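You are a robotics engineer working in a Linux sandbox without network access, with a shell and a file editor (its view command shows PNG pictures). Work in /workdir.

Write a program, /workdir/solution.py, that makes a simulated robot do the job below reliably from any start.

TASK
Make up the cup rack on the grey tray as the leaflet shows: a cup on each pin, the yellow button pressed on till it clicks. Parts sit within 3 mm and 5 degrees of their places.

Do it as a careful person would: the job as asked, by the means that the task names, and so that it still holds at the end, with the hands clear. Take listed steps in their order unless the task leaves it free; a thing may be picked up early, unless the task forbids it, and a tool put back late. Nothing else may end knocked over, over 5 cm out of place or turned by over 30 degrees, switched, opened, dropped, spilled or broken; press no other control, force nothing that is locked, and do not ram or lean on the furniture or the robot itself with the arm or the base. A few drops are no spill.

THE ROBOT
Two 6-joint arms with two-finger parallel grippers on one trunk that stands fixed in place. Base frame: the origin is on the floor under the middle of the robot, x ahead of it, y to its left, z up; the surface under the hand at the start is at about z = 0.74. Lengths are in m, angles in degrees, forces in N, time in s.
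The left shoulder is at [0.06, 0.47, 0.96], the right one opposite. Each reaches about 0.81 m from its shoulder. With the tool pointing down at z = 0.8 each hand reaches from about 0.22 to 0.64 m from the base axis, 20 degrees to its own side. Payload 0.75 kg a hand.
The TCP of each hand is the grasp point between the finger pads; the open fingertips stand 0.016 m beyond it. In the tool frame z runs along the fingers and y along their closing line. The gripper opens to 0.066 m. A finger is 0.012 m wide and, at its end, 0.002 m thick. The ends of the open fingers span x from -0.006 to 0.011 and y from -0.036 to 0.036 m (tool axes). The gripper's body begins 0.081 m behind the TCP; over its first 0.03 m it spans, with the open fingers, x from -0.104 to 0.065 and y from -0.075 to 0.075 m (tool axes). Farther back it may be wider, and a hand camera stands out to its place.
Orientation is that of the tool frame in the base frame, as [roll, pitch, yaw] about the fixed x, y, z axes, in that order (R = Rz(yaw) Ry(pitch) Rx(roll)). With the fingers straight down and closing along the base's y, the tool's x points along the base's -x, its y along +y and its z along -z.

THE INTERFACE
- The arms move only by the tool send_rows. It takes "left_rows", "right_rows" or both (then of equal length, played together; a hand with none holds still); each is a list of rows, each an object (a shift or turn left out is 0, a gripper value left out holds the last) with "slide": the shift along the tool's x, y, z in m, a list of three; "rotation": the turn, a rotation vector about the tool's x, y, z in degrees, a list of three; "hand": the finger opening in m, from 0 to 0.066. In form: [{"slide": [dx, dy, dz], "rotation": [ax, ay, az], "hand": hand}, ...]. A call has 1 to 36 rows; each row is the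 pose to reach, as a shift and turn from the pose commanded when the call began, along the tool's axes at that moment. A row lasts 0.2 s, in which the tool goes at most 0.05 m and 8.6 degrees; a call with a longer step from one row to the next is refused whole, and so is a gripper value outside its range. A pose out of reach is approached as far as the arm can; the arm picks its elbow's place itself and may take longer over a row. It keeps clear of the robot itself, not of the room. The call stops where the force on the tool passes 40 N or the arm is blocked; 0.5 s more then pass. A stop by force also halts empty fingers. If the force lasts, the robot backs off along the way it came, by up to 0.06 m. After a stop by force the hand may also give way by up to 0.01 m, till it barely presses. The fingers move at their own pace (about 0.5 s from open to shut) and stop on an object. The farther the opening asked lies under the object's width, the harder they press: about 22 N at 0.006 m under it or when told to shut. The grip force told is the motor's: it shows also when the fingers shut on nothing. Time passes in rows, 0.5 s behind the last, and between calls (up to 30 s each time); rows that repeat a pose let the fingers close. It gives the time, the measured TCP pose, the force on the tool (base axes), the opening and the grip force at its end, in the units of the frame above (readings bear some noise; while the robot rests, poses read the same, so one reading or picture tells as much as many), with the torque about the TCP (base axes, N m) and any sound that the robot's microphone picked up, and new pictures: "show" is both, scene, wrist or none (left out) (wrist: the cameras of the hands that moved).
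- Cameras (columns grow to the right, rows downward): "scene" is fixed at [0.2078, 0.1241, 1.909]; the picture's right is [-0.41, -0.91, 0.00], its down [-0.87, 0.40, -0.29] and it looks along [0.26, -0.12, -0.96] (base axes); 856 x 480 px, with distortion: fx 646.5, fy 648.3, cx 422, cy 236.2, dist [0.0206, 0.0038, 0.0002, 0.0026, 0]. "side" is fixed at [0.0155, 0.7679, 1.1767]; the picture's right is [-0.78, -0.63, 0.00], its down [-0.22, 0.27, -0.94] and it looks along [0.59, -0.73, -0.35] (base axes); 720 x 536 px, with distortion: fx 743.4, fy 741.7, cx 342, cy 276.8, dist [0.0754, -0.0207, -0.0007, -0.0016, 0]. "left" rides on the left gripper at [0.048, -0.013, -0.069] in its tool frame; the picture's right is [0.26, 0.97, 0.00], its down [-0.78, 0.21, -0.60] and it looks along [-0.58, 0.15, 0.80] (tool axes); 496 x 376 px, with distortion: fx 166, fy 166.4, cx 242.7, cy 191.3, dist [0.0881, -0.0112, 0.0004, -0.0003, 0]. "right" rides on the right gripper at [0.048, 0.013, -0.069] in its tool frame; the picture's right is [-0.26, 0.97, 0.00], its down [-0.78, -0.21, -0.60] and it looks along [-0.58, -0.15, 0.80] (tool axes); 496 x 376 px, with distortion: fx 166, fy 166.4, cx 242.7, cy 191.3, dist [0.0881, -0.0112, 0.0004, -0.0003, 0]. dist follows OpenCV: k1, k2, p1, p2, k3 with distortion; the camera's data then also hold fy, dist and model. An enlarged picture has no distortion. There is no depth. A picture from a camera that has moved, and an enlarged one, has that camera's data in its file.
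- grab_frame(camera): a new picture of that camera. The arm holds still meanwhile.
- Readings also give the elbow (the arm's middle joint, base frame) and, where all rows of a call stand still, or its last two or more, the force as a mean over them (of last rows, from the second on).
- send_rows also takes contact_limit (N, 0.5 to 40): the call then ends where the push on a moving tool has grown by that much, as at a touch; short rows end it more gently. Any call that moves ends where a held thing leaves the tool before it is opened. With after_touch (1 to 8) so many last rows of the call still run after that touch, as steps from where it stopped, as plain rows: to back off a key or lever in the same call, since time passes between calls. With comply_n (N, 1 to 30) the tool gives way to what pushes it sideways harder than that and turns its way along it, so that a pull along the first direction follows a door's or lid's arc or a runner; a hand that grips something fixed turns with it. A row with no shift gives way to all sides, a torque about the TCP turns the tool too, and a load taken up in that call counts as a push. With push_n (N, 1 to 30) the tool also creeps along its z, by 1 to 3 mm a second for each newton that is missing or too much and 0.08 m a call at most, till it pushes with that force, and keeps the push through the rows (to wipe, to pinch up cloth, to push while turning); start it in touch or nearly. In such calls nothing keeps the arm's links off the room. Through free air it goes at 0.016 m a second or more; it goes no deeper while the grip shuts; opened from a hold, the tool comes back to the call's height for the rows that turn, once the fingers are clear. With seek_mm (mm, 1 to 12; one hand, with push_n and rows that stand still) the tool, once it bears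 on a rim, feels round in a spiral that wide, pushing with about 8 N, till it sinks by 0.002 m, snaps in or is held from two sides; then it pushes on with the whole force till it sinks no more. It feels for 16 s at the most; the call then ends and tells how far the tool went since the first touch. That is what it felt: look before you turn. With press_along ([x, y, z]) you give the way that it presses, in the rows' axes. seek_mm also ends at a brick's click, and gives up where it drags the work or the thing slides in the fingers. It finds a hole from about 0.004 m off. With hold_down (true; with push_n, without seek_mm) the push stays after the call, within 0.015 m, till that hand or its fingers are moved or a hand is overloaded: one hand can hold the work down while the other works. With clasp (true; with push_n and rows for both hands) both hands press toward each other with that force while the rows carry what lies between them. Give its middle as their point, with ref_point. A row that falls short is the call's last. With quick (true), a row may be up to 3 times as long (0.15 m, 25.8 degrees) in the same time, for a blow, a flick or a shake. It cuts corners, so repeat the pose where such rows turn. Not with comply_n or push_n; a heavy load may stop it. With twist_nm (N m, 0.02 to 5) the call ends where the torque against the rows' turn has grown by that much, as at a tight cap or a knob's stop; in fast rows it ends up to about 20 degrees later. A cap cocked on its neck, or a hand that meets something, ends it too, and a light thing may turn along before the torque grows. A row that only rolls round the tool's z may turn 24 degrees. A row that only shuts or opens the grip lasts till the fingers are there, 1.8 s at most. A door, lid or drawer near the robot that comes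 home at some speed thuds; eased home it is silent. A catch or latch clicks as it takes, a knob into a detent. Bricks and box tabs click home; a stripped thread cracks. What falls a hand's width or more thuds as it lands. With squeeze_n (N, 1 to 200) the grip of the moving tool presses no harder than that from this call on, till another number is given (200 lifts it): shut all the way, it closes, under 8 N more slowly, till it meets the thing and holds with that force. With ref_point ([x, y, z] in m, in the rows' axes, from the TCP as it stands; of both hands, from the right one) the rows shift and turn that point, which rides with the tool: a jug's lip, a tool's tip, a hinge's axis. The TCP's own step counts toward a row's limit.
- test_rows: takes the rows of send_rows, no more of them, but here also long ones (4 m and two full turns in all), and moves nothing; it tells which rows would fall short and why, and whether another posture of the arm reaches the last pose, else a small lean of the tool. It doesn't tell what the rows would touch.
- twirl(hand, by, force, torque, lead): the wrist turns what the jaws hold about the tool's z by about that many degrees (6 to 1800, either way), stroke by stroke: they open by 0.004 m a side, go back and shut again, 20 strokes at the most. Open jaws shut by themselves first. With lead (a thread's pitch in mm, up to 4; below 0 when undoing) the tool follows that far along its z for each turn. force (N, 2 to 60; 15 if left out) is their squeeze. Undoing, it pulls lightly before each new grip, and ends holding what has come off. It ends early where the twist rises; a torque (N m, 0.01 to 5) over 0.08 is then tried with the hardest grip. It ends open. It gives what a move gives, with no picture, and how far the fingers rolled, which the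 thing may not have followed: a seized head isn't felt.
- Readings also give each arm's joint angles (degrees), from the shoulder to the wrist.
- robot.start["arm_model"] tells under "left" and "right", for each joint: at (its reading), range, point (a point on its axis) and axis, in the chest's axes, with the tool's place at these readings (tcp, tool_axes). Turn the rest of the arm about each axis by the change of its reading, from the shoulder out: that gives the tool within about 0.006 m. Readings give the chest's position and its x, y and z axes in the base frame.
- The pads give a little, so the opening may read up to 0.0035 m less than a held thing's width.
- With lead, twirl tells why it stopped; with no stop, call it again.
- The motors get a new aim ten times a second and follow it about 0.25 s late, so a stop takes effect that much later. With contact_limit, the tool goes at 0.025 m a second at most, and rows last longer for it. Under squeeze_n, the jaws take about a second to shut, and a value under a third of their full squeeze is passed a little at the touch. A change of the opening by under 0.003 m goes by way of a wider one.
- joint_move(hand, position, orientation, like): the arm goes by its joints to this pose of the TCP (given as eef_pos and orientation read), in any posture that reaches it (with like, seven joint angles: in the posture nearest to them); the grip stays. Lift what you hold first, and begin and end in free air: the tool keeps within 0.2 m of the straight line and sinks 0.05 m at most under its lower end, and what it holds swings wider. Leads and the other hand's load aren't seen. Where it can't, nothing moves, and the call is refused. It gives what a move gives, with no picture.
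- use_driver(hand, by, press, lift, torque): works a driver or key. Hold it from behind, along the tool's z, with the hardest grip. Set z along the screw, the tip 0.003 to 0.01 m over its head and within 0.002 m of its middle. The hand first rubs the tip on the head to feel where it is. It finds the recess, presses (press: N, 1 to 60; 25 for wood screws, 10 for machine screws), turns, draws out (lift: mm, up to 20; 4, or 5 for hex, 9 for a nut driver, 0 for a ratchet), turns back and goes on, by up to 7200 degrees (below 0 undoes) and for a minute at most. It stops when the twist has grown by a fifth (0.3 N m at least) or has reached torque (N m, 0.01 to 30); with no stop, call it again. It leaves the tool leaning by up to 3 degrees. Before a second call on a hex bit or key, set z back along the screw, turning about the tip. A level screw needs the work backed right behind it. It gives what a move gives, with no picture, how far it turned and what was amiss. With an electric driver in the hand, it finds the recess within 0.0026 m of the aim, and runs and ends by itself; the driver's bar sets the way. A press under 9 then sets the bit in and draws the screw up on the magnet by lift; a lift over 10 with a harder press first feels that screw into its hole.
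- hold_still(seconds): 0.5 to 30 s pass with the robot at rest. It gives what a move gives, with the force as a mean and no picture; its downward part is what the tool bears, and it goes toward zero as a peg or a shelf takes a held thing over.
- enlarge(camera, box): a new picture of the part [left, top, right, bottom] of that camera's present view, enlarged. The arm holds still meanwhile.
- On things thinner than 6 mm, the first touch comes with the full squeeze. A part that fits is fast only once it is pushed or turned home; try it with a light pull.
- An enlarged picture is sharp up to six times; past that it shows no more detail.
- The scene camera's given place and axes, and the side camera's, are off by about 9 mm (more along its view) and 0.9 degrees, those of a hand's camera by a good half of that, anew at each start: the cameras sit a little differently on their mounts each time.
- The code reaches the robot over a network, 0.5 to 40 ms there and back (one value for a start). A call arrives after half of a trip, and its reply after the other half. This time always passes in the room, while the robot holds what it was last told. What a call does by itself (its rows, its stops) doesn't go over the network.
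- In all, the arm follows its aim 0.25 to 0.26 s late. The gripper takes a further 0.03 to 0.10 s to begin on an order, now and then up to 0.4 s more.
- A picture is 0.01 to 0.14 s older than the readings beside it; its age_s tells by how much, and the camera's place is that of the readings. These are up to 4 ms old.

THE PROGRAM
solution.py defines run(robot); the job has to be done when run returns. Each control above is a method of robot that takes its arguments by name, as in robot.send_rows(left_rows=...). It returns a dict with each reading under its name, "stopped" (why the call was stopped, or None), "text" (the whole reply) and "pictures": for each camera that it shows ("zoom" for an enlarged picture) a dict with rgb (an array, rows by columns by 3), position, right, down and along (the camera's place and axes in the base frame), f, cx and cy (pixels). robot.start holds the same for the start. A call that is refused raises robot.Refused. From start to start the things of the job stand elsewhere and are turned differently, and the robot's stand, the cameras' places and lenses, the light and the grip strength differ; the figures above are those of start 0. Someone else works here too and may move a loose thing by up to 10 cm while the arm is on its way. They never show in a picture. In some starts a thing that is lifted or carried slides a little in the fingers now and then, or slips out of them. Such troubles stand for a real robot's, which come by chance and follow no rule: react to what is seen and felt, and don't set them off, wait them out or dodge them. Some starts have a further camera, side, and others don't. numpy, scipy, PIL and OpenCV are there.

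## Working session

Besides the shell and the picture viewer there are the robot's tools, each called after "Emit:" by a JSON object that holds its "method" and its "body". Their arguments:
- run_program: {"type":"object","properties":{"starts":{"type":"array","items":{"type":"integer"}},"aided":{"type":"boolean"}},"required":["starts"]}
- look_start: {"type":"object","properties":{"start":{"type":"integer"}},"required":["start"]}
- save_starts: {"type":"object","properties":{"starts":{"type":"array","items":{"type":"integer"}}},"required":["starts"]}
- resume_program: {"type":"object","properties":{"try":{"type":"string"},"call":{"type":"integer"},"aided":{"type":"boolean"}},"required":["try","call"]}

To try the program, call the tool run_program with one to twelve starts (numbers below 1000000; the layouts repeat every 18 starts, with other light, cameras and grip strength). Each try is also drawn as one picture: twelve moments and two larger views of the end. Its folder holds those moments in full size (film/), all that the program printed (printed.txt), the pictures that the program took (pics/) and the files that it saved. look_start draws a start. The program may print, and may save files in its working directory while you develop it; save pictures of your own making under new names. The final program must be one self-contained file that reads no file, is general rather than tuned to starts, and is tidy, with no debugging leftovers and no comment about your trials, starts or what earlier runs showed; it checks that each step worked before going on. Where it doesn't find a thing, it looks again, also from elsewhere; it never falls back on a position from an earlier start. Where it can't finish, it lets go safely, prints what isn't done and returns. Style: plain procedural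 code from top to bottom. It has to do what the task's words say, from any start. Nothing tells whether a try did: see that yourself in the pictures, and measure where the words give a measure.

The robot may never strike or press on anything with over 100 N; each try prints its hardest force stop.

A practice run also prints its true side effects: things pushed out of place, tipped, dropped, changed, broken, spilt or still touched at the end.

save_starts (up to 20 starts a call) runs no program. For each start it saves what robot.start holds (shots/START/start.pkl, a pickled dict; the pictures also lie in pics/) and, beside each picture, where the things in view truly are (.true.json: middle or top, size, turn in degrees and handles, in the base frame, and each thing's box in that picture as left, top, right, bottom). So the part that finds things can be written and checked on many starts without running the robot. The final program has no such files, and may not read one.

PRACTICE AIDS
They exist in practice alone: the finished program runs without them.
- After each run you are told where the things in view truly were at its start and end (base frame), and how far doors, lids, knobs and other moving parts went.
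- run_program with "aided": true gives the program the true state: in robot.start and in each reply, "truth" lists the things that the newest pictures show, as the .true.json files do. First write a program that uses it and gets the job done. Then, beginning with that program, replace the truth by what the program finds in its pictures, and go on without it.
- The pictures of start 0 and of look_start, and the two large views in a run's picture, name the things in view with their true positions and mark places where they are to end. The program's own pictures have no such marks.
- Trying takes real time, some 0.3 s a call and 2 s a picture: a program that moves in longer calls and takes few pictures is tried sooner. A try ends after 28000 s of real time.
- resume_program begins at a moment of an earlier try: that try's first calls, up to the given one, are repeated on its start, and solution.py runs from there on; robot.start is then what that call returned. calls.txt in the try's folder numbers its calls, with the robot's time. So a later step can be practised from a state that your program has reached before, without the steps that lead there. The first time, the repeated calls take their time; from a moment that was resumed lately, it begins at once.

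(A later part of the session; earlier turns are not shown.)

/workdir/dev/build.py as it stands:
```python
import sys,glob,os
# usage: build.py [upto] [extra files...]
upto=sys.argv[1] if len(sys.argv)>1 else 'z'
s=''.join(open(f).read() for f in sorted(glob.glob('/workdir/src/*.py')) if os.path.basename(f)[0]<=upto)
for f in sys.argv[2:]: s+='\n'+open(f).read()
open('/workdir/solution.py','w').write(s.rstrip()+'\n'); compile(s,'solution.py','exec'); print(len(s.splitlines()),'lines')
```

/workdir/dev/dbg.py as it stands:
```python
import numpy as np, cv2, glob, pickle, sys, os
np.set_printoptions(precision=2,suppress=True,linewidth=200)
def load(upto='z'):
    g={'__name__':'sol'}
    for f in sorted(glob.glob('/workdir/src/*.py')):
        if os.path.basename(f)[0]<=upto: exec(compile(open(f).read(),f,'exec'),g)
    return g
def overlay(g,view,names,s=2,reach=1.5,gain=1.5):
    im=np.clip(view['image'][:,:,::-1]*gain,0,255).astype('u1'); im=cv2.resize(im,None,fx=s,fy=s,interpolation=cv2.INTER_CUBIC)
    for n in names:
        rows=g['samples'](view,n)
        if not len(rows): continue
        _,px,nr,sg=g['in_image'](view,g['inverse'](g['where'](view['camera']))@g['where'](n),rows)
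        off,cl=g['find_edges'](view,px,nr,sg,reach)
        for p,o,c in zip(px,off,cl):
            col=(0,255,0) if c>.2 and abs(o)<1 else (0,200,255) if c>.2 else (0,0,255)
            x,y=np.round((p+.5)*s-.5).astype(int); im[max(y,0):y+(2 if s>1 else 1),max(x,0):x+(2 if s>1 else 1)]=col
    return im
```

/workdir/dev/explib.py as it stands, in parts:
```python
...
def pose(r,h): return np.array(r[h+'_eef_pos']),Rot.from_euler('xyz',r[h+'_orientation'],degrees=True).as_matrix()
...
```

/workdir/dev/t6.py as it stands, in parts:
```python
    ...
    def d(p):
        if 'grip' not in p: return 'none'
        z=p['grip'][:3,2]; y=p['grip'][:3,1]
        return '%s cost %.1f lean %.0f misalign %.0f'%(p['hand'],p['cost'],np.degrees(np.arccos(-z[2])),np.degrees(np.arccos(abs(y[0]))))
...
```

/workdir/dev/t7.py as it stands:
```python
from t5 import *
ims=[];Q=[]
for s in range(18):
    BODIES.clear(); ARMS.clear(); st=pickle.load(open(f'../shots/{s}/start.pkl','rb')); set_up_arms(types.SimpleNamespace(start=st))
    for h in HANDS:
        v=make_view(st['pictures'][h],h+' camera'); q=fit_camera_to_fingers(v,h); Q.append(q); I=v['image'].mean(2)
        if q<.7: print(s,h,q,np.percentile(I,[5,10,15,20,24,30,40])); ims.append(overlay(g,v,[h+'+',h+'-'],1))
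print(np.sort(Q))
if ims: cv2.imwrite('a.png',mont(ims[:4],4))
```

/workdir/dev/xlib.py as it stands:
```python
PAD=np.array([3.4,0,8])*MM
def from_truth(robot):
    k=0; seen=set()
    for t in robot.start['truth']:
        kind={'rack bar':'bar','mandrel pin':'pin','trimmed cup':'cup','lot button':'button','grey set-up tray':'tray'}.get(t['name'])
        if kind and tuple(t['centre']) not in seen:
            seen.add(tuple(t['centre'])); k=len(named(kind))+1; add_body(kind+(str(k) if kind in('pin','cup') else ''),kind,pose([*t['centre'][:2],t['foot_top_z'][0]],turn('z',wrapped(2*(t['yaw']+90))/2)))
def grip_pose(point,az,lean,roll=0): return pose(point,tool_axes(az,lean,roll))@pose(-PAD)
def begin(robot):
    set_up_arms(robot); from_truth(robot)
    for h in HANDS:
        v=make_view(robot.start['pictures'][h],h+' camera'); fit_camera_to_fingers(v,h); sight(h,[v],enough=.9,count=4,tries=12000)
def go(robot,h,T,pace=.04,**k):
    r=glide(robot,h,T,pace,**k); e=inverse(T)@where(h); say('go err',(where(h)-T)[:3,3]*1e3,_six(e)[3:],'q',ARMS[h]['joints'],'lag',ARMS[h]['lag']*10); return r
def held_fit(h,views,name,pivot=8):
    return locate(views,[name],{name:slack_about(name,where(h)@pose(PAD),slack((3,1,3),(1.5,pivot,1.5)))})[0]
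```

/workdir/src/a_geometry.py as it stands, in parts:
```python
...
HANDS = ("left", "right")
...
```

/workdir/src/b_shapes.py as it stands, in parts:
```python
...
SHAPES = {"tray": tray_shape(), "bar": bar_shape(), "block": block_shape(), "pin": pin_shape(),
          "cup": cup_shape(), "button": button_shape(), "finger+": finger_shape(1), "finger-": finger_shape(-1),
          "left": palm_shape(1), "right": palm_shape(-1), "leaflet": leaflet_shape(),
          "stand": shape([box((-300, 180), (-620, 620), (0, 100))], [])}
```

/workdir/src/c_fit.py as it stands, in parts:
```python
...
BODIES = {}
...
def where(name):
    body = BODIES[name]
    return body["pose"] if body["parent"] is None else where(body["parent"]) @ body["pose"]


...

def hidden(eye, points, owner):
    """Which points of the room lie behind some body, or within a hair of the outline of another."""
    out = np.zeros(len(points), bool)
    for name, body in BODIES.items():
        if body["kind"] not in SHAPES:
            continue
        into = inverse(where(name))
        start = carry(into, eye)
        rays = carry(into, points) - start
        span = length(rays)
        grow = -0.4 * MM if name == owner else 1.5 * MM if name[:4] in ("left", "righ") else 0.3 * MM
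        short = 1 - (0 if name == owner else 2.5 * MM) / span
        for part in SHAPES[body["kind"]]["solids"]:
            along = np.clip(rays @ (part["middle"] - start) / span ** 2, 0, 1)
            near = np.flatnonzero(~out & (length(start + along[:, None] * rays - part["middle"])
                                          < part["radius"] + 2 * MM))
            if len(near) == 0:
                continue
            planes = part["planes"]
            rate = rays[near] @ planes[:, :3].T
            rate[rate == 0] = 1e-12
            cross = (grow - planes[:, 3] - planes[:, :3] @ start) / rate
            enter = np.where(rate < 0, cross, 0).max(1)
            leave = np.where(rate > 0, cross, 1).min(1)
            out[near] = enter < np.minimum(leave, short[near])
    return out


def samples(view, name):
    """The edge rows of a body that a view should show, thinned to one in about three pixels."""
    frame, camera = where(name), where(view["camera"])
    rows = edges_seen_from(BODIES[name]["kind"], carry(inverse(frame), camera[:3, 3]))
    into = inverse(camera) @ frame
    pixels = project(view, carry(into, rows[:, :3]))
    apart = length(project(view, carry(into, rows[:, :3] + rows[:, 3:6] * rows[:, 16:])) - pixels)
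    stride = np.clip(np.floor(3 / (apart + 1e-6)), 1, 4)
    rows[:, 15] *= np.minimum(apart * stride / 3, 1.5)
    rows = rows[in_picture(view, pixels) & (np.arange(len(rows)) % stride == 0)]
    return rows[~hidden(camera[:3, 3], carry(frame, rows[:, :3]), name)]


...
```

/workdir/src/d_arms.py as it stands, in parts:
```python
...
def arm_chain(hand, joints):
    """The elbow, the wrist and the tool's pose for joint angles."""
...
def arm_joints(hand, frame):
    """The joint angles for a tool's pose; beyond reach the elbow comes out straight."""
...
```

View /workdir/dev/a.png

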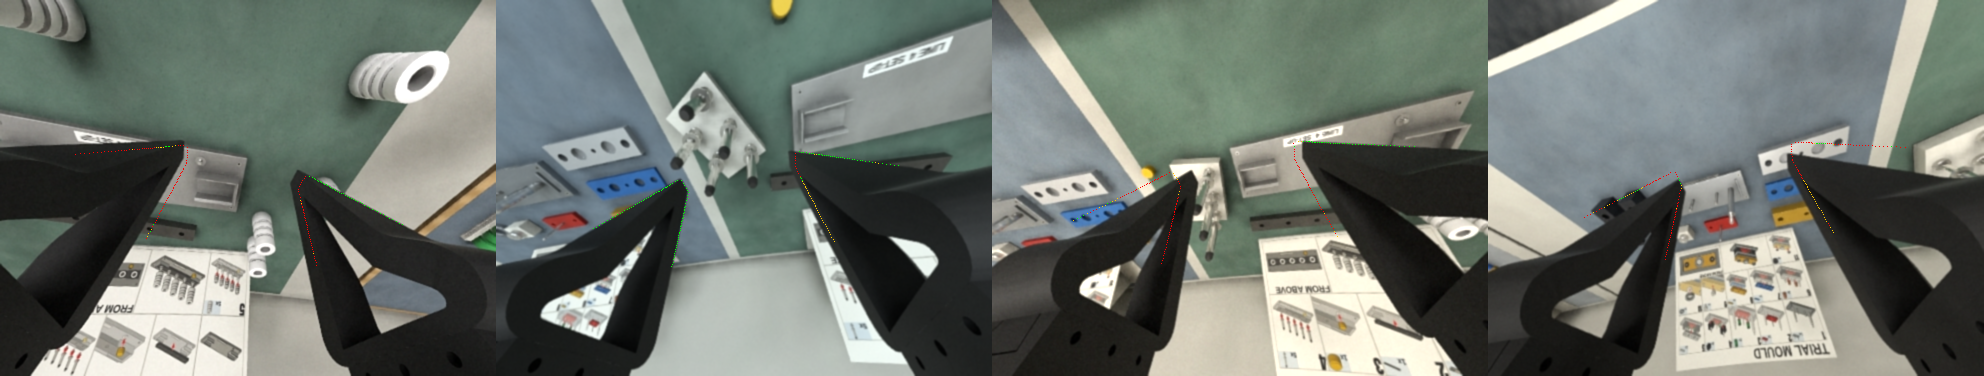

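```bash
cd /workdir; python3 - <<'E'
s=open('src/c_fit.py').read()
s=s.replace('''def hidden(eye, points, owner):
    """Which points of the room lie behind some body, or within a hair of the outline of another."""
    out = np.zeros(len(points), bool)
    for name, body in BODIES.items():
        if body["kind"] not in SHAPES:
            continue
''','''def hidden(camera, points, owner):
    """Which points of the room lie behind some body, or within a hair of the outline of another."""
    out = np.zeros(len(points), bool)
    eye = where(camera)[:3, 3]
    for name, body in BODIES.items():
        if body["kind"] not in SHAPES or name == BODIES[camera]["parent"]:
            continue
''').replace("hidden(camera[:3, 3], carry","hidden(view[\"camera\"], carry")
open('src/c_fit.py','w').write(s)
E
cd dev; python3 t7.py; python3 t5.py | tail -1; cd ..; python3 dev/build.py h dev/xlib.py dev/x2.py dev/harness.py; sed -i 's/^def grip_pose/def grip_pose0/' dev/xlib.py;  python3 dev/build.py h dev/xlib.py dev/x2.py dev/harness.py
```

```text
[0.86 0.87 0.88 0.91 0.91 0.91 0.91 0.92 0.92 0.92 0.92 0.92 0.92 0.93 0.93 0.93 0.93 0.93 0.93 0.93 0.94 0.94 0.94 0.94 0.94 0.94 0.94 0.95 0.95 0.95 0.95 0.95 0.96 0.96 0.96 0.97]
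[ 0.93  0.35 -1.16 -0.57  0.34] [0.02 4.07 3.06 4.68 0.16] [0.86 0.87 0.88 0.91 0.91]
1253 lines
1253 lines
```

Emit:
{"method": "run_program", "body": {"starts": [5], "aided": true}}

```text
start 5: the program crashed; ended at 40 s after 20 calls; force stops 2, the hardest at 40 N; side effects: none; picture: runs/010_start5/film.png
truly, at the start (base frame, m): rack bar middle [0.625, 0.072, 0.749], turned -92.0 degrees; mandrel pin middle [0.507, -0.23, 0.824], turned -121.0 degrees; trimmed cup middle [0.664, 0.358, 0.784], turned -37.0 degrees; mandrel pin middle [0.558, -0.261, 0.824], turned -121.0 degrees; trimmed cup middle [0.58, 0.426, 0.784], turned -80.0 degrees; mandrel pin middle [0.609, -0.292, 0.824], turned -121.0 degrees; trimmed cup middle [0.451, 0.327, 0.784], turned -86.0 degrees; mandrel pin middle [0.501, -0.296, 0.824], turned -121.0 degrees; trimmed cup middle [0.527, 0.329, 0.784], turned -174.0 degrees; mandrel pin middle [0.552, -0.328, 0.824], turned -121.0 degrees; trimmed cup middle [0.307, 0.366, 0.784], turned 175.0 degrees; lot button middle [0.383, -0.173, 0.748], turned -121.0 degrees; pin block middle [0.542, -0.287, 0.755], turned -121.0 degrees; grey set-up tray middle [0.488, 0.01, 0.761], turned -90.0 degrees
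truly, at the end (base frame, m): rack bar middle [0.605, 0.078, 0.749], turned -76.0 degrees; mandrel pin middle [0.507, -0.23, 0.824], turned -121.0 degrees; trimmed cup middle [0.664, 0.358, 0.784], turned -37.0 degrees; mandrel pin middle [0.558, -0.261, 0.824], turned -121.0 degrees; trimmed cup middle [0.58, 0.426, 0.784], turned -80.0 degrees; mandrel pin middle [0.609, -0.292, 0.824], turned -121.0 degrees; trimmed cup middle [0.451, 0.327, 0.784], turned -86.0 degrees; mandrel pin middle [0.501, -0.296, 0.824], turned -121.0 degrees; trimmed cup middle [0.527, 0.329, 0.784], turned -174.0 degrees; mandrel pin middle [0.552, -0.328, 0.824], turned -121.0 degrees; trimmed cup middle [0.307, 0.366, 0.784], turned 175.0 degrees; lot button middle [0.383, -0.173, 0.748], turned -121.0 degrees; pin block middle [0.542, -0.287, 0.755], turned -121.0 degrees; core plate middle [0.443, -0.58, 0.749], turned -90.0 degrees; stripper plate middle [0.538, -0.58, 0.745], turned -90.0 degrees; cavity plate middle [0.633, -0.58, 0.752], turned -90.0 degrees
truly, parts that move: brown mailer right front ear turns from 90 (shut) to 0 (open) degrees: -0 at the start, -0 to -0 on the way, -0 at the end
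Traceback (most recent call last):
  File "solution.py", line 1251, in run
    try: _run(_Robot(robot))
         ~~~~^^^^^^^^^^^^^^^
  File "solution.py", line 1189, in run
    if not pick(robot,p): return say('no pick')
           ~~~~^^^^^^^^^
  File "solution.py", line 1070, in pick
    if not see_part(robot, hand, name, 4):
           ~~~~~~~~^^^^^^^^^^^^^^^^^^^^^^
  File "solution.py", line 1057, in see_part
    matches = sight(hand, views, {name: slack((give, give, 0), (0, 0, 0.4 * give * bar))})
  File "solution.py", line 796, in sight
    matches, left = locate(views, names, free, **effort)
                    ~~~~~~^^^^^^^^^^^^^^^^^^^^^^^^^^^^^^
  File "solution.py", line 1228, in locate
    cv2.imwrite('ov/%03d.jpg'%_N['loc'],np.hstack([_overlay(v,names,1.5 if v['size'][0]<600 else 1) for v in views[:3] if v['size'][0]==views[0]['size'][0]]),[1,88])
                                        ~~~~~~~~~^^^^^^^^^^^^^^^^^^^^^^^^^^^^^^^^^^^^^^^^^^^^^^^^^^^^^^^^^^^^^^^^^^^^^^^^^^^^^^^^^^^^^^^^^^^^^^^^^^^^^^^^^^^^
ValueError: all the input array dimensions except for the concatenation axis must match exactly, but along dimension 0, the array at index 0 has size 564 and the array at index 1 has size 562
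```

```bash
cd /workdir/runs/010_start5; cut -c1-210 trace.txt | head -75
```

```text
[1 c0 1s]   locate left camera 0.93 step [-3.9 -4.6  6.2 -0.2 -0.3 -0.1] sd [0.5 0.3 0.4 0.2 0.3 0.1] left+:80/0.9 left-:80/1.0
[2 c0 1s]   locate left 0.81 step [  4.  -11.6  -1.6   2.6   0.4  -1.4] sd [2.  3.8 1.6 0.4 0.3 0.3] bar:86/1.0 cup1:25/0.7 cup4:22/0.8 cup5:47/0.8 button:22/0.8 tray:98/0.7
[3 c0 2s]   locate right camera 0.93 step [ 2.3 -2.8 11.2 -0.4  0.   0.1] sd [0.5 0.3 0.3 0.2 0.3 0.1] right+:89/1.0 right-:84/0.9
[4 c0 3s]   locate right 0.76 step [-2.4  1.2  0.4  0.4  1.1 -1.6] sd [1.8 1.8 1.2 0.3 0.4 0.2] bar:22/0.9 pin1:62/0.8 pin2:50/0.7 pin3:41/0.7 pin4:63/0.7 pin5:38/0.7 button:22/0.8 tray:170/0.8
[4 c0 3s] PLAN {'cost': np.float64(13.46961176325992), 'hand': 'left', 'name': 'bar', 'height': 10, 'turn': 0} lean 38
[4 c1 9s]     send_rows r {'n': 24} t8 [ 143.1 -771.1 1066. ] F [1.6, -5.0, 1.9] w66.1 0.1   
[4 c1 9s]       err [-0.3  1.5 -4.1] dq [-7.6 -1.   8.5 12.4 -4.4 -7.9] q [-75. -16. 107.   1.  79.  -1.] way [-1 -1  1  0 -1 -1]
[4 c2 15s]     send_rows l {'n': 22} t13 [606.3 106.  795.9] F [-8.2, 2.6, 3.8] w56.0 0.1   
[4 c2 15s]       err [ 0.3 -2.3  1.8] dq [-1.1 -0.7  0.4 -7.  -3.6  2.1] q [-27.  57.  57. -35.  42.  76.] way [ 1  1 -1 -1 -1  1]
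[5 c3 16s]   locate left 0.81 step [ 4.  -0.5 -2.3 -0.5  0.1 -0. ] sd [2.6 1.  1.9 0.5 0.2 0.2] bar:201/0.9 pin3:33/0.6 tray:18/0.9 block:4/0.2
[5 c4 17s]     send_rows l {'n': 3} t14 [610.   99.  785.2] F [-14.4, 7.3, 3.2] w56.0 0.1   
[5 c4 17s]       err [-0.7  0.2 -2.3] dq [-0.1  3.3 -3.6  2.9  4.3 -6.5] q [-27.  60.  51. -33.  44.  73.] way [-1  1 -1  1  1 -1]
[5 c5 19s]     send_rows l {'n': 4} t15 [618.   83.7 764.8] F [-14.7, 8.9, 4.4] w56.0 0.1   
[5 c5 19s]       err [-0.1 -0.  -0.7] dq [  0.9   6.3 -13.1   3.2  12.9  -5.3] q [-28.  67.  41. -31.  47.  70.] way [-1  1 -1  1  1 -1]
[6 c6 20s]   locate left 0.80 step [ 0.8 -0.5  0.3 -0.3 -0.2  0.3] sd [1.1 0.7 0.8 0.3 0.2 0.2] bar:193/0.8 pin3:40/0.8 tray:11/1.0
[6 c7 21s]     send_rows l {'n': 2} t16 [621.1  77.7 758.9] F [-15.3, 8.9, 3.8] w56.0 0.2   
[6 c7 21s]       err [-0.5 -0.9 -0.2] dq [-0.4  1.8 -3.2 -0.9  2.5  1.7] q [-29.  70.  37. -30.  48.  68.] way [-1  1 -1  1  1 -1]
[6 c8 23s]     send_rows l {'n': 2} t18 [622.6  77.3 760.9] F [2.3, -1.9, 3.7] w43.4 28.9   
[6 c9 25s]     send_rows l {'n': 5} t20 [619.5  78.3 761.5] F [2.7, 0.2, -4.4] w41.4 28.8   
[6 c9 25s]       err [-3.5  1.  -7.5] dq [-0.5  5.9 -0.6  1.8  4.3 -0.9] q [-29.  69.  38. -30.  48.  68.] way [-1 -1  1  1  1 -1]
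[6 c10 28s]     send_rows l {'n': 4} t21 [618.1  79.8 762.2] F [19.3, -9.8, -12.3] w41.0 28.2   
[6 c10 28s]       err [ -5.    2.7 -16.9] dq [-1.4 10.2  6.9  4.  -4.9 -1.9] q [-29.  69.  39. -29.  48.  68.] way [-1 -1  1  1  1 -1]
[6 c11 30s]     send_rows l {'n': 7} t23 [614.7  80.7 762.7] F [-0.1, -0.3, 0.7] w41.0 28.0 stopped in row 7 (left hand): the force on the tool passed its limit at 40 N (the readings are from after the stop); t
[6 c11 30s]       err [ -9.    3.5 -30.5] dq [-1.1 23.2  4.5 -0.4 -2.5  0.1] q [-29.  68.  39. -29.  49.  67.] way [0 0 0 0 0 0]
[6 c11 30s] lifted [-2.2  1.  -0.6 -0.1 -0.4  0.5]
[7 c12 31s]   locate bar 0.40 step [ 0.6 -2.3 -1.  -7.8 -2.5 -0.3] sd [0.5 0.3 0.4 0.5 0.9 0.7] bar:155/0.4
[8 c12 32s]   locate bar 0.60 step [-0.6  0.2 -0.4 -1.4 -0.5 10.7] sd [0.4 0.5 0.3 0.2 1.  0.4] bar:151/0.6
[8 c13 34s]     send_rows l {'n': 16} t25 [603.1  88.8 767.3] F [-0.4, 0.1, 0.5] w40.0 30.9 stopped in row 4 (left hand): the force on the tool passed its limit at 40 N (the readings are from after the stop); t
[8 c13 34s]       err [115.2  73.5 -56.7] dq [ 119.   205.4 -312.5   61.4  157.3  -81.8] q [-29.  67.  40. -27.  54.  65.] way [0 0 0 0 0 0]
[8 c13 34s] put False [-3.2  2.5 -0.2  6.6 -0.6  9. ]
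[8 c14 36s]     send_rows l {'n': 2} t26 [603.3  88.5 767.4] F [-3.9, 1.5, 1.1] w52.9 0.1  {'stops so far': '2, the hardest at 40 N'} 
[8 c15 38s]     send_rows l {'n': 7} t28 [593.9 109.8 801.4] F [14.8, -8.8, -3.6] w52.9 0.0  {'stops so far': '2, the hardest at 40 N'} 
[8 c15 38s]       err [-0.9 -2.3 -4.5] dq [-2.5  3.1  3.6 -3.2 -9.3  1. ] q [-27.  57.  52. -29.  51.  68.] way [ 1 -1  1 -1 -1  1]
[9 c16 39s]   locate left 0.54 step [ 1.  -0.  -0.2  0.2 -0.1  0.1] sd [0.3 0.3 0.4 0.2 0.1 0.2] bar:51/0.2 pin3:50/0.6 tray:46/0.9 block:10/0.2
[9 c16 39s] CHECK bar [-0.1 -0.   1.8 -0.1  0.  -0. ]
[9 c16 39s] PLAN {'cost': np.float64(0.05102927858791525), 'hand': 'right', 'name': 'pin4', 'height': 100, 'turn': np.float64(16.924508600781706)} lean 20
[9 c17 45s]     send_rows l {'n': 32} t35 [ 157.7  759.2 1078. ] F [2.6, 5.9, 2.5] w65.9 0.1  {'stops so far': '2, the hardest at 40 N'} 
[9 c17 45s]       err [ 1.6 -9.6  8.7] dq [-16.3 -24.    7.5  12.7   3.8  -9.9] q [ 69. -16. 104.   3.  83.  -2.] way [ 1 -1  1  1  1 -1]
[9 c18 49s]     send_rows r {'n': 23} t40 [ 472.3 -306.4  942.2] F [-4.6, -2.5, 1.4] w36.0 0.0  {'stops so far': '2, the hardest at 40 N'} 
[9 c18 49s]       err [-0.1  1.6  1.8] dq [ 2.6 -0.5 -3.  -2.   3.6  1.1] q [ 22.   7. 107.  -1.  45.   2.] way [ 1  1  1 -1 -1  1]
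[10 c20 52s]   locate right 0.55 step [ 0.5 -1.  -1.5  0.3 -0.1 -0. ] sd [0.5 0.4 0.4 0.1 0.1 0.1] bar:145/0.2 pin1:282/0.7 pin2:239/0.6 pin3:180/0.7 pin4:421/0.6 pin5:271/0.6 tray:163/0.9 block:242/0.0
[10 c20 52s] Traceback (most recent call last):
  File "solution.py", line 1251, in run
    try: _run(_Robot(robot))
         ~~~~^^^^^^^^^^^^^^^
  File "solution.py", line 1189, in run
    if not pick(robot,p): return say('no pick')
           ~~~~^^^^^^^^^
  File "solution.py", line 1070, in pick
    if not see_part(robot, hand, name, 4):
           ~~~~~~~~^^^^^^^^^^^^^^^^^^^^^^
  File "solution.py", line 1057, in see_part
    matches = sight(hand, views, {name: slack((give, give, 0), (0, 0, 0.4 * give * bar))})
  File "solution.py", line 796, in sight
    matches, left = locate(views, names, free, **effort)
                    ~~~~~~^^^^^^^^^^^^^^^^^^^^^^^^^^^^^^
  File "solution.py", line 1228, in locate
    cv2.imwrite('ov/%03d.jpg'%_N['loc'],np.hstack([_overlay(v,names,1.5 if v['size'][0]<600 else 1) for v in views[:3] if v['size'][0]==views[0]['size'][0]]),[1,88])
                                        ~~~~~~~~~^^^^^^^^^^^^^^^^^^^^^^^^^^^^^^^^^^^^^^^^^^^^^^^^^^^^^^^^^^^^^^^^^^^^^^^^^^^^^^^^^^^^^^^^^^^^^^^^^^^^^^^^^^^^
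    return _nx.concatenate(arrs, 1, dtype=dtype, casting=casting)
           ~~~~~~~~~~~~~~~^^^^^^^^^^^^^^^^^^^^^^^^^^^^^^^^^^^^^^^
ValueError: all the input array dimensions except for the concatenation axis must match exactly, but along dimension 0, the array at index 0 has size 564 and the array at index 1 has size 562
```

View /workdir/runs/010_start5/film.png

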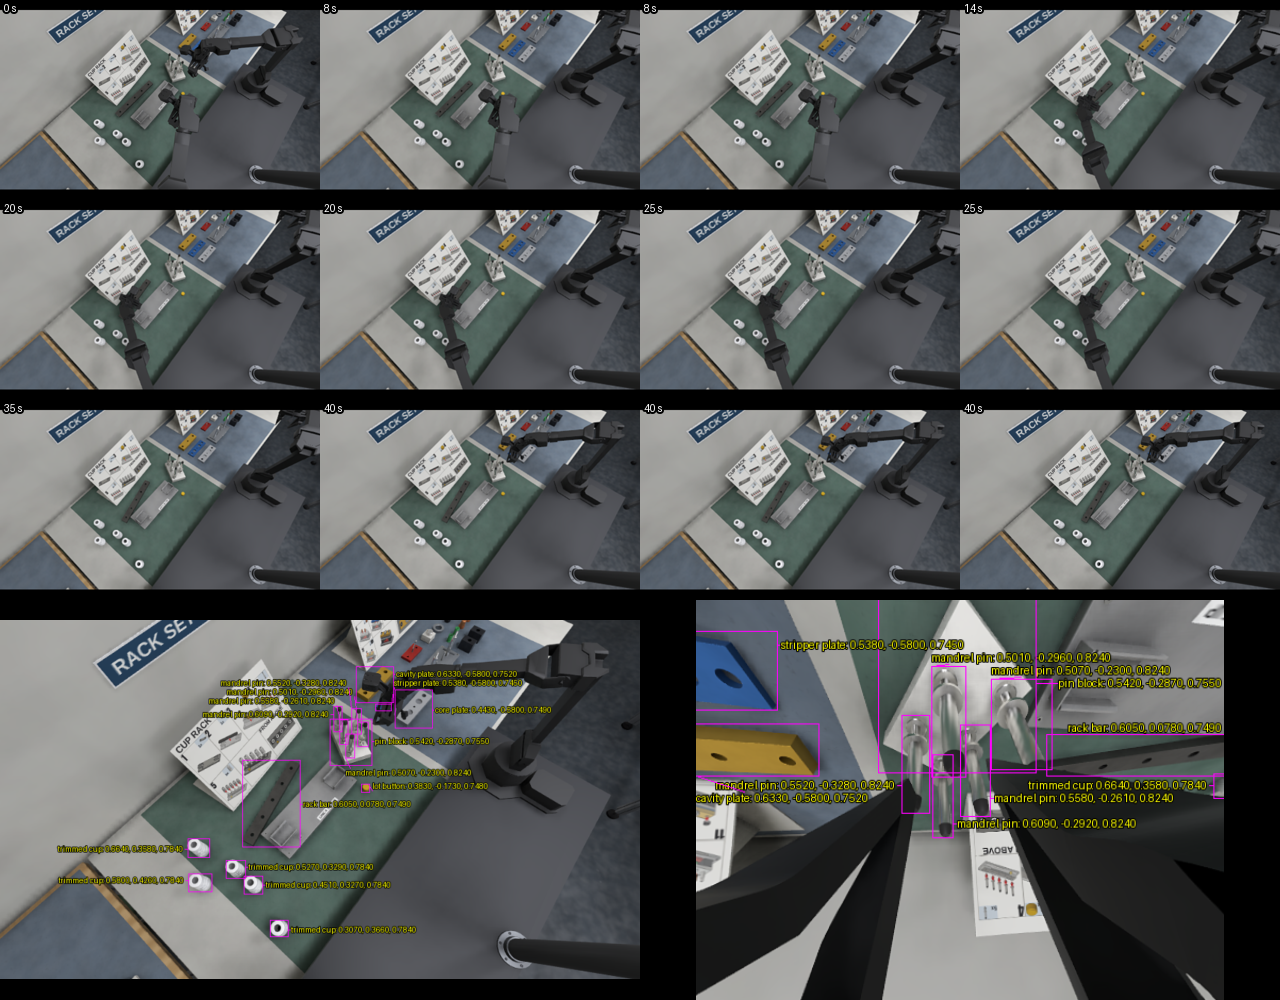

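```bash
cd /workdir/dev; cat > t8.py <<'E'
from t6 import *
import explib as X, re
D=[]
S=pickle.load(open('../shots/0/start.pkl','rb'))
for run in ('005','006','007','008'):
    f=glob.glob(f'../runs/{run}_*/log.pkl')
    if not f: continue
    for t,r,c,_ in pickle.load(open(f[0],'rb')):
        for h in HANDS:
            q=arm_joints(h,pose(*X.pose(r,h))); qc=arm_joints(h,pose(*c[h]))
            if np.abs(q-qc).max()<4: D.append((run,h,q,qc,np.r_[r[h+'_wrist_force'],r[h+'_wrist_torque']]))
def jac(h,q):
    T=arm_chain(h,q)[2]; M=arm_chain(h,q+1e-3*np.eye(6))[2]
    return np.c_[(M[:,:3,3]-T[:3,3]),Rotation.from_matrix(M[:,:3,:3]@T[:3,:3].T).as_rotvec()].T/np.radians(1e-3)
tau=np.array([jac(h,q).T@W for _,h,q,qc,W in D]); dq=np.radians([q-qc for _,h,q,qc,W in D]); Q=np.array([d[2] for d in D]); runs=np.array([d[0] for d in D]); H=np.array([d[1] for d in D])
print(len(D),{r:(runs==r).sum() for r in set(runs)})
for run in ('007','008'):
  m=(runs==run)&(H=='left')
  for j in range(6):
    A=np.c_[dq[m,j],np.ones(m.sum())]; c=np.linalg.lstsq(A,tau[m,j],rcond=None)[0]; print(run,j,c,'res %.2f'%(A@c-tau[m,j]).std(),'tau range',np.percentile(tau[m,j],[2,98]),'dq',np.degrees(np.percentile(dq[m,j],[2,98])))
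for k in np.argsort(Q[:,2])[:14]: print(D[k][0],Q[k].round(0),np.degrees(dq[k]),D[k][4],tau[k])
B,A,F=pickle.load(open('../runs/010_start5/end.pkl','rb'))
for f in F[1:8]: print(f[3].round(1),'lag',f[3]-f[4])
E
python3 t8.py; grep -o "stopped in row.*" ../runs/010_start5/trace.txt | head -1
```

```text
622 {np.str_('008'): np.int64(250), np.str_('005'): np.int64(180), np.str_('007'): np.int64(192)}
007 0 [22.65  0.05] res 0.31 tau range [-0.71  0.65] dq [-0.72  0.32]
007 1 [2.93 0.23] res 0.59 tau range [-0.82  1.94] dq [-0.13  1.73]
007 2 [88.06  0.89] res 2.00 tau range [-3.4   3.58] dq [-1.45  0.07]
007 3 [21.39 -0.01] res 0.16 tau range [-0.35  0.31] dq [-0.33  0.35]
007 4 [89.37 -2.52] res 1.51 tau range [-2.52  2.74] dq [0.98 1.84]
007 5 [ 6.88 -0.03] res 0.07 tau range [-0.15  0.14] dq [-0.54  0.77]
008 0 [26.18 -0.03] res 0.27 tau range [-0.63  0.54] dq [-0.28  0.06]
008 1 [65.59 -0.11] res 0.74 tau range [-1.23  1.76] dq [-0.17  1.2 ]
008 2 [129.2    0.11] res 1.71 tau range [-3.06  2.96] dq [-0.41  0.36]
008 3 [3.9 0. ] res 0.09 tau range [-0.15  0.2 ] dq [-0.47 -0.02]
008 4 [115.49  -0.61] res 1.04 tau range [-2.19  1.99] dq [-0.31  0.76]
008 5 [ 4.49 -0.  ] res 0.04 tau range [-0.09  0.07] dq [-0.49  0.35]
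007 [ 52.  43.  35.   4.  97. -35.] [-0.41  1.95 -3.15  0.46  2.56 -0.25] [-10.6  -14.7   -3.7    0.15   0.02   0.07] [-0.13  1.24  3.54 -0.04  3.56 -0.07]
007 [-45.  39.  48. -12.  78.  38.] [-0.25  0.16 -0.42  0.59  1.61 -0.75] [-10.2   10.2   -3.    -0.04  -0.1    0.13] [-0.52  1.3   3.44  0.13  2.81 -0.09]
007 [-50.  34.  55.  -2.  83.  14.] [-0.12  0.84 -1.34 -0.04  1.83 -0.26] [-9.5  10.6  -3.2  -0.04 -0.09  0.12] [-0.3   1.34  3.7  -0.04  2.81 -0.11]
007 [-55.  38.  56.   1.  80.  -7.] [ 0.02  0.16 -0.15 -0.1   1.36  0.34] [-8.1  10.9  -3.    0.   -0.05 -0.11] [-0.27  1.94  3.94 -0.03  2.73  0.11]
005 [-42.  36.  57.   0.  88.  -0.] [-0.15  0.56 -0.53  0.2   1.37 -0.16] [-11.1    8.9   -2.8    0.01   0.02   0.12] [-0.3   1.66  3.94 -0.18  2.84 -0.12]
005 [-42.  36.  57.   0.  88.  -0.] [-0.15  0.56 -0.53  0.2   1.37 -0.16] [-11.1    8.9   -2.8    0.01   0.02   0.12] [-0.3   1.66  3.94 -0.18  2.84 -0.12]
005 [-42.  36.  57.   0.  88.  -0.] [-0.15  0.56 -0.53  0.2   1.37 -0.16] [-11.1    8.9   -2.8    0.01   0.02   0.12] [-0.3   1.66  3.94 -0.18  2.84 -0.12]
005 [-42.  36.  57.   0.  88.  -0.] [-0.15  0.56 -0.53  0.2   1.37 -0.16] [-11.1    8.9   -2.8    0.01   0.02   0.12] [-0.3   1.66  3.94 -0.18  2.84 -0.12]
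005 [-42.  36.  57.   0.  88.  -0.] [-0.15  0.56 -0.53  0.2   1.37 -0.16] [-11.1    8.9   -2.8    0.01   0.02   0.12] [-0.3   1.66  3.94 -0.18  2.84 -0.12]
007 [ 52.  30.  57.   7.  83. -34.] [-0.3   1.01 -1.48  0.48  1.84 -0.29] [ -8.4  -11.5   -4.2    0.04  -0.1    0.11] [ 0.21  1.5   3.9  -0.24  2.86 -0.13]
007 [51. 27. 60.  1. 88. -6.] [-0.46  0.65 -0.86  0.61  1.64 -0.43] [ -7.7  -10.9   -4.4    0.1    0.01   0.12] [-0.25  1.42  3.77 -0.11  2.66 -0.11]
007 [-54.  28.  62.  -1.  90.  22.] [ 0.13  2.14 -1.9  -0.33  1.63  0.51] [  9.5  -11.2    1.5   -0.1   -0.05  -0.12] [ 0.41 -0.36 -3.52  0.17 -3.03  0.12]
007 [-48.  30.  63.   4.  79. -25.] [-0.4   0.46 -0.77 -0.1   1.56 -0.19] [-8.7   9.3  -2.2  -0.03 -0.11  0.09] [ 0.11  0.86  3.33 -0.04  2.49 -0.09]
007 [-61.  29.  64.   4.  74. -13.] [-0.01  0.67 -0.75 -0.04  1.4   0.51] [-5.4  11.2  -3.1  -0.1  -0.02 -0.12] [0.4  1.25 3.55 0.06 2.45 0.1 ]
[-27.   56.7  56.7 -35.1  42.   76.1] lag [-0.33 -0.27  0.37 -0.55  0.08 -0.09]
[-27.4  60.3  51.3 -32.8  44.4  72.9] lag [ 0.14  0.08  0.01 -0.35  0.18 -0.2 ]
[-28.4  67.   41.5 -30.8  46.6  69.9] lag [ 0.23  0.61 -1.2  -0.12  1.34 -0.53]
[-28.8  69.7  37.2 -29.8  47.6  68.3] lag [ 0.16  0.6  -1.13 -0.3   1.2  -0.21]
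[-28.8  69.2  37.5 -29.6  48.3  68.3] lag [ 0.12  2.63 -1.75 -0.09  1.56 -0.35]
[-28.9  68.5  38.6 -29.   48.   67.7] lag [ 0.01  3.48 -1.04  0.25  0.94 -0.51]
[-28.9  68.3  38.7 -28.9  49.3  67. ] lag [-0.14  2.42 -0.92  0.28  1.41 -0.75]
stopped in row 7 (left hand): the force on the tool passed its limit at 40 N (the readings are from after the stop); the commanded pose is now the measured one {'stops so far': '1, the hardest at 40 N', 'stopped in row 7 (left hand)': 'the force on the tool passed its limit at 40 N (the readings are from after the stop); the commanded pose is now the measured one'} 
```

```bash
cd /workdir/dev; ls ../runs/006_start0 ../runs/005_start0; sed -n '/^def _run/,$p' ../runs/006_start0/solution.py | head -30; cut -c1-175 ../runs/006_start0/out.txt | tail -22; cat ../start0/pics/000_left.json | head -c 600
```

```text
../runs/005_start0:
calls.txt
film
film.png
log.pkl
pics
printed.txt
solution.py

../runs/006_start0:
calls.txt
film
film.png
pics
printed.txt
solution.py
{"position": [0.2841, 0.1116, 1.1151], "right": [-0.2532, 0.9672, 0.0211], "down": [0.7838, 0.1923, 0.5904], "along": [0.567, 0.166, -0.8068], "f": 166.0, "cx": 242.7, "cy": 191.3, "fy": 166.4, "dist": [0.0881, -0.0112, 0.0004, -0.0003, 0], "model": "radial", "age_s": 0.097}cut: ../runs/006_start0/out.txt: No such file or directory
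```

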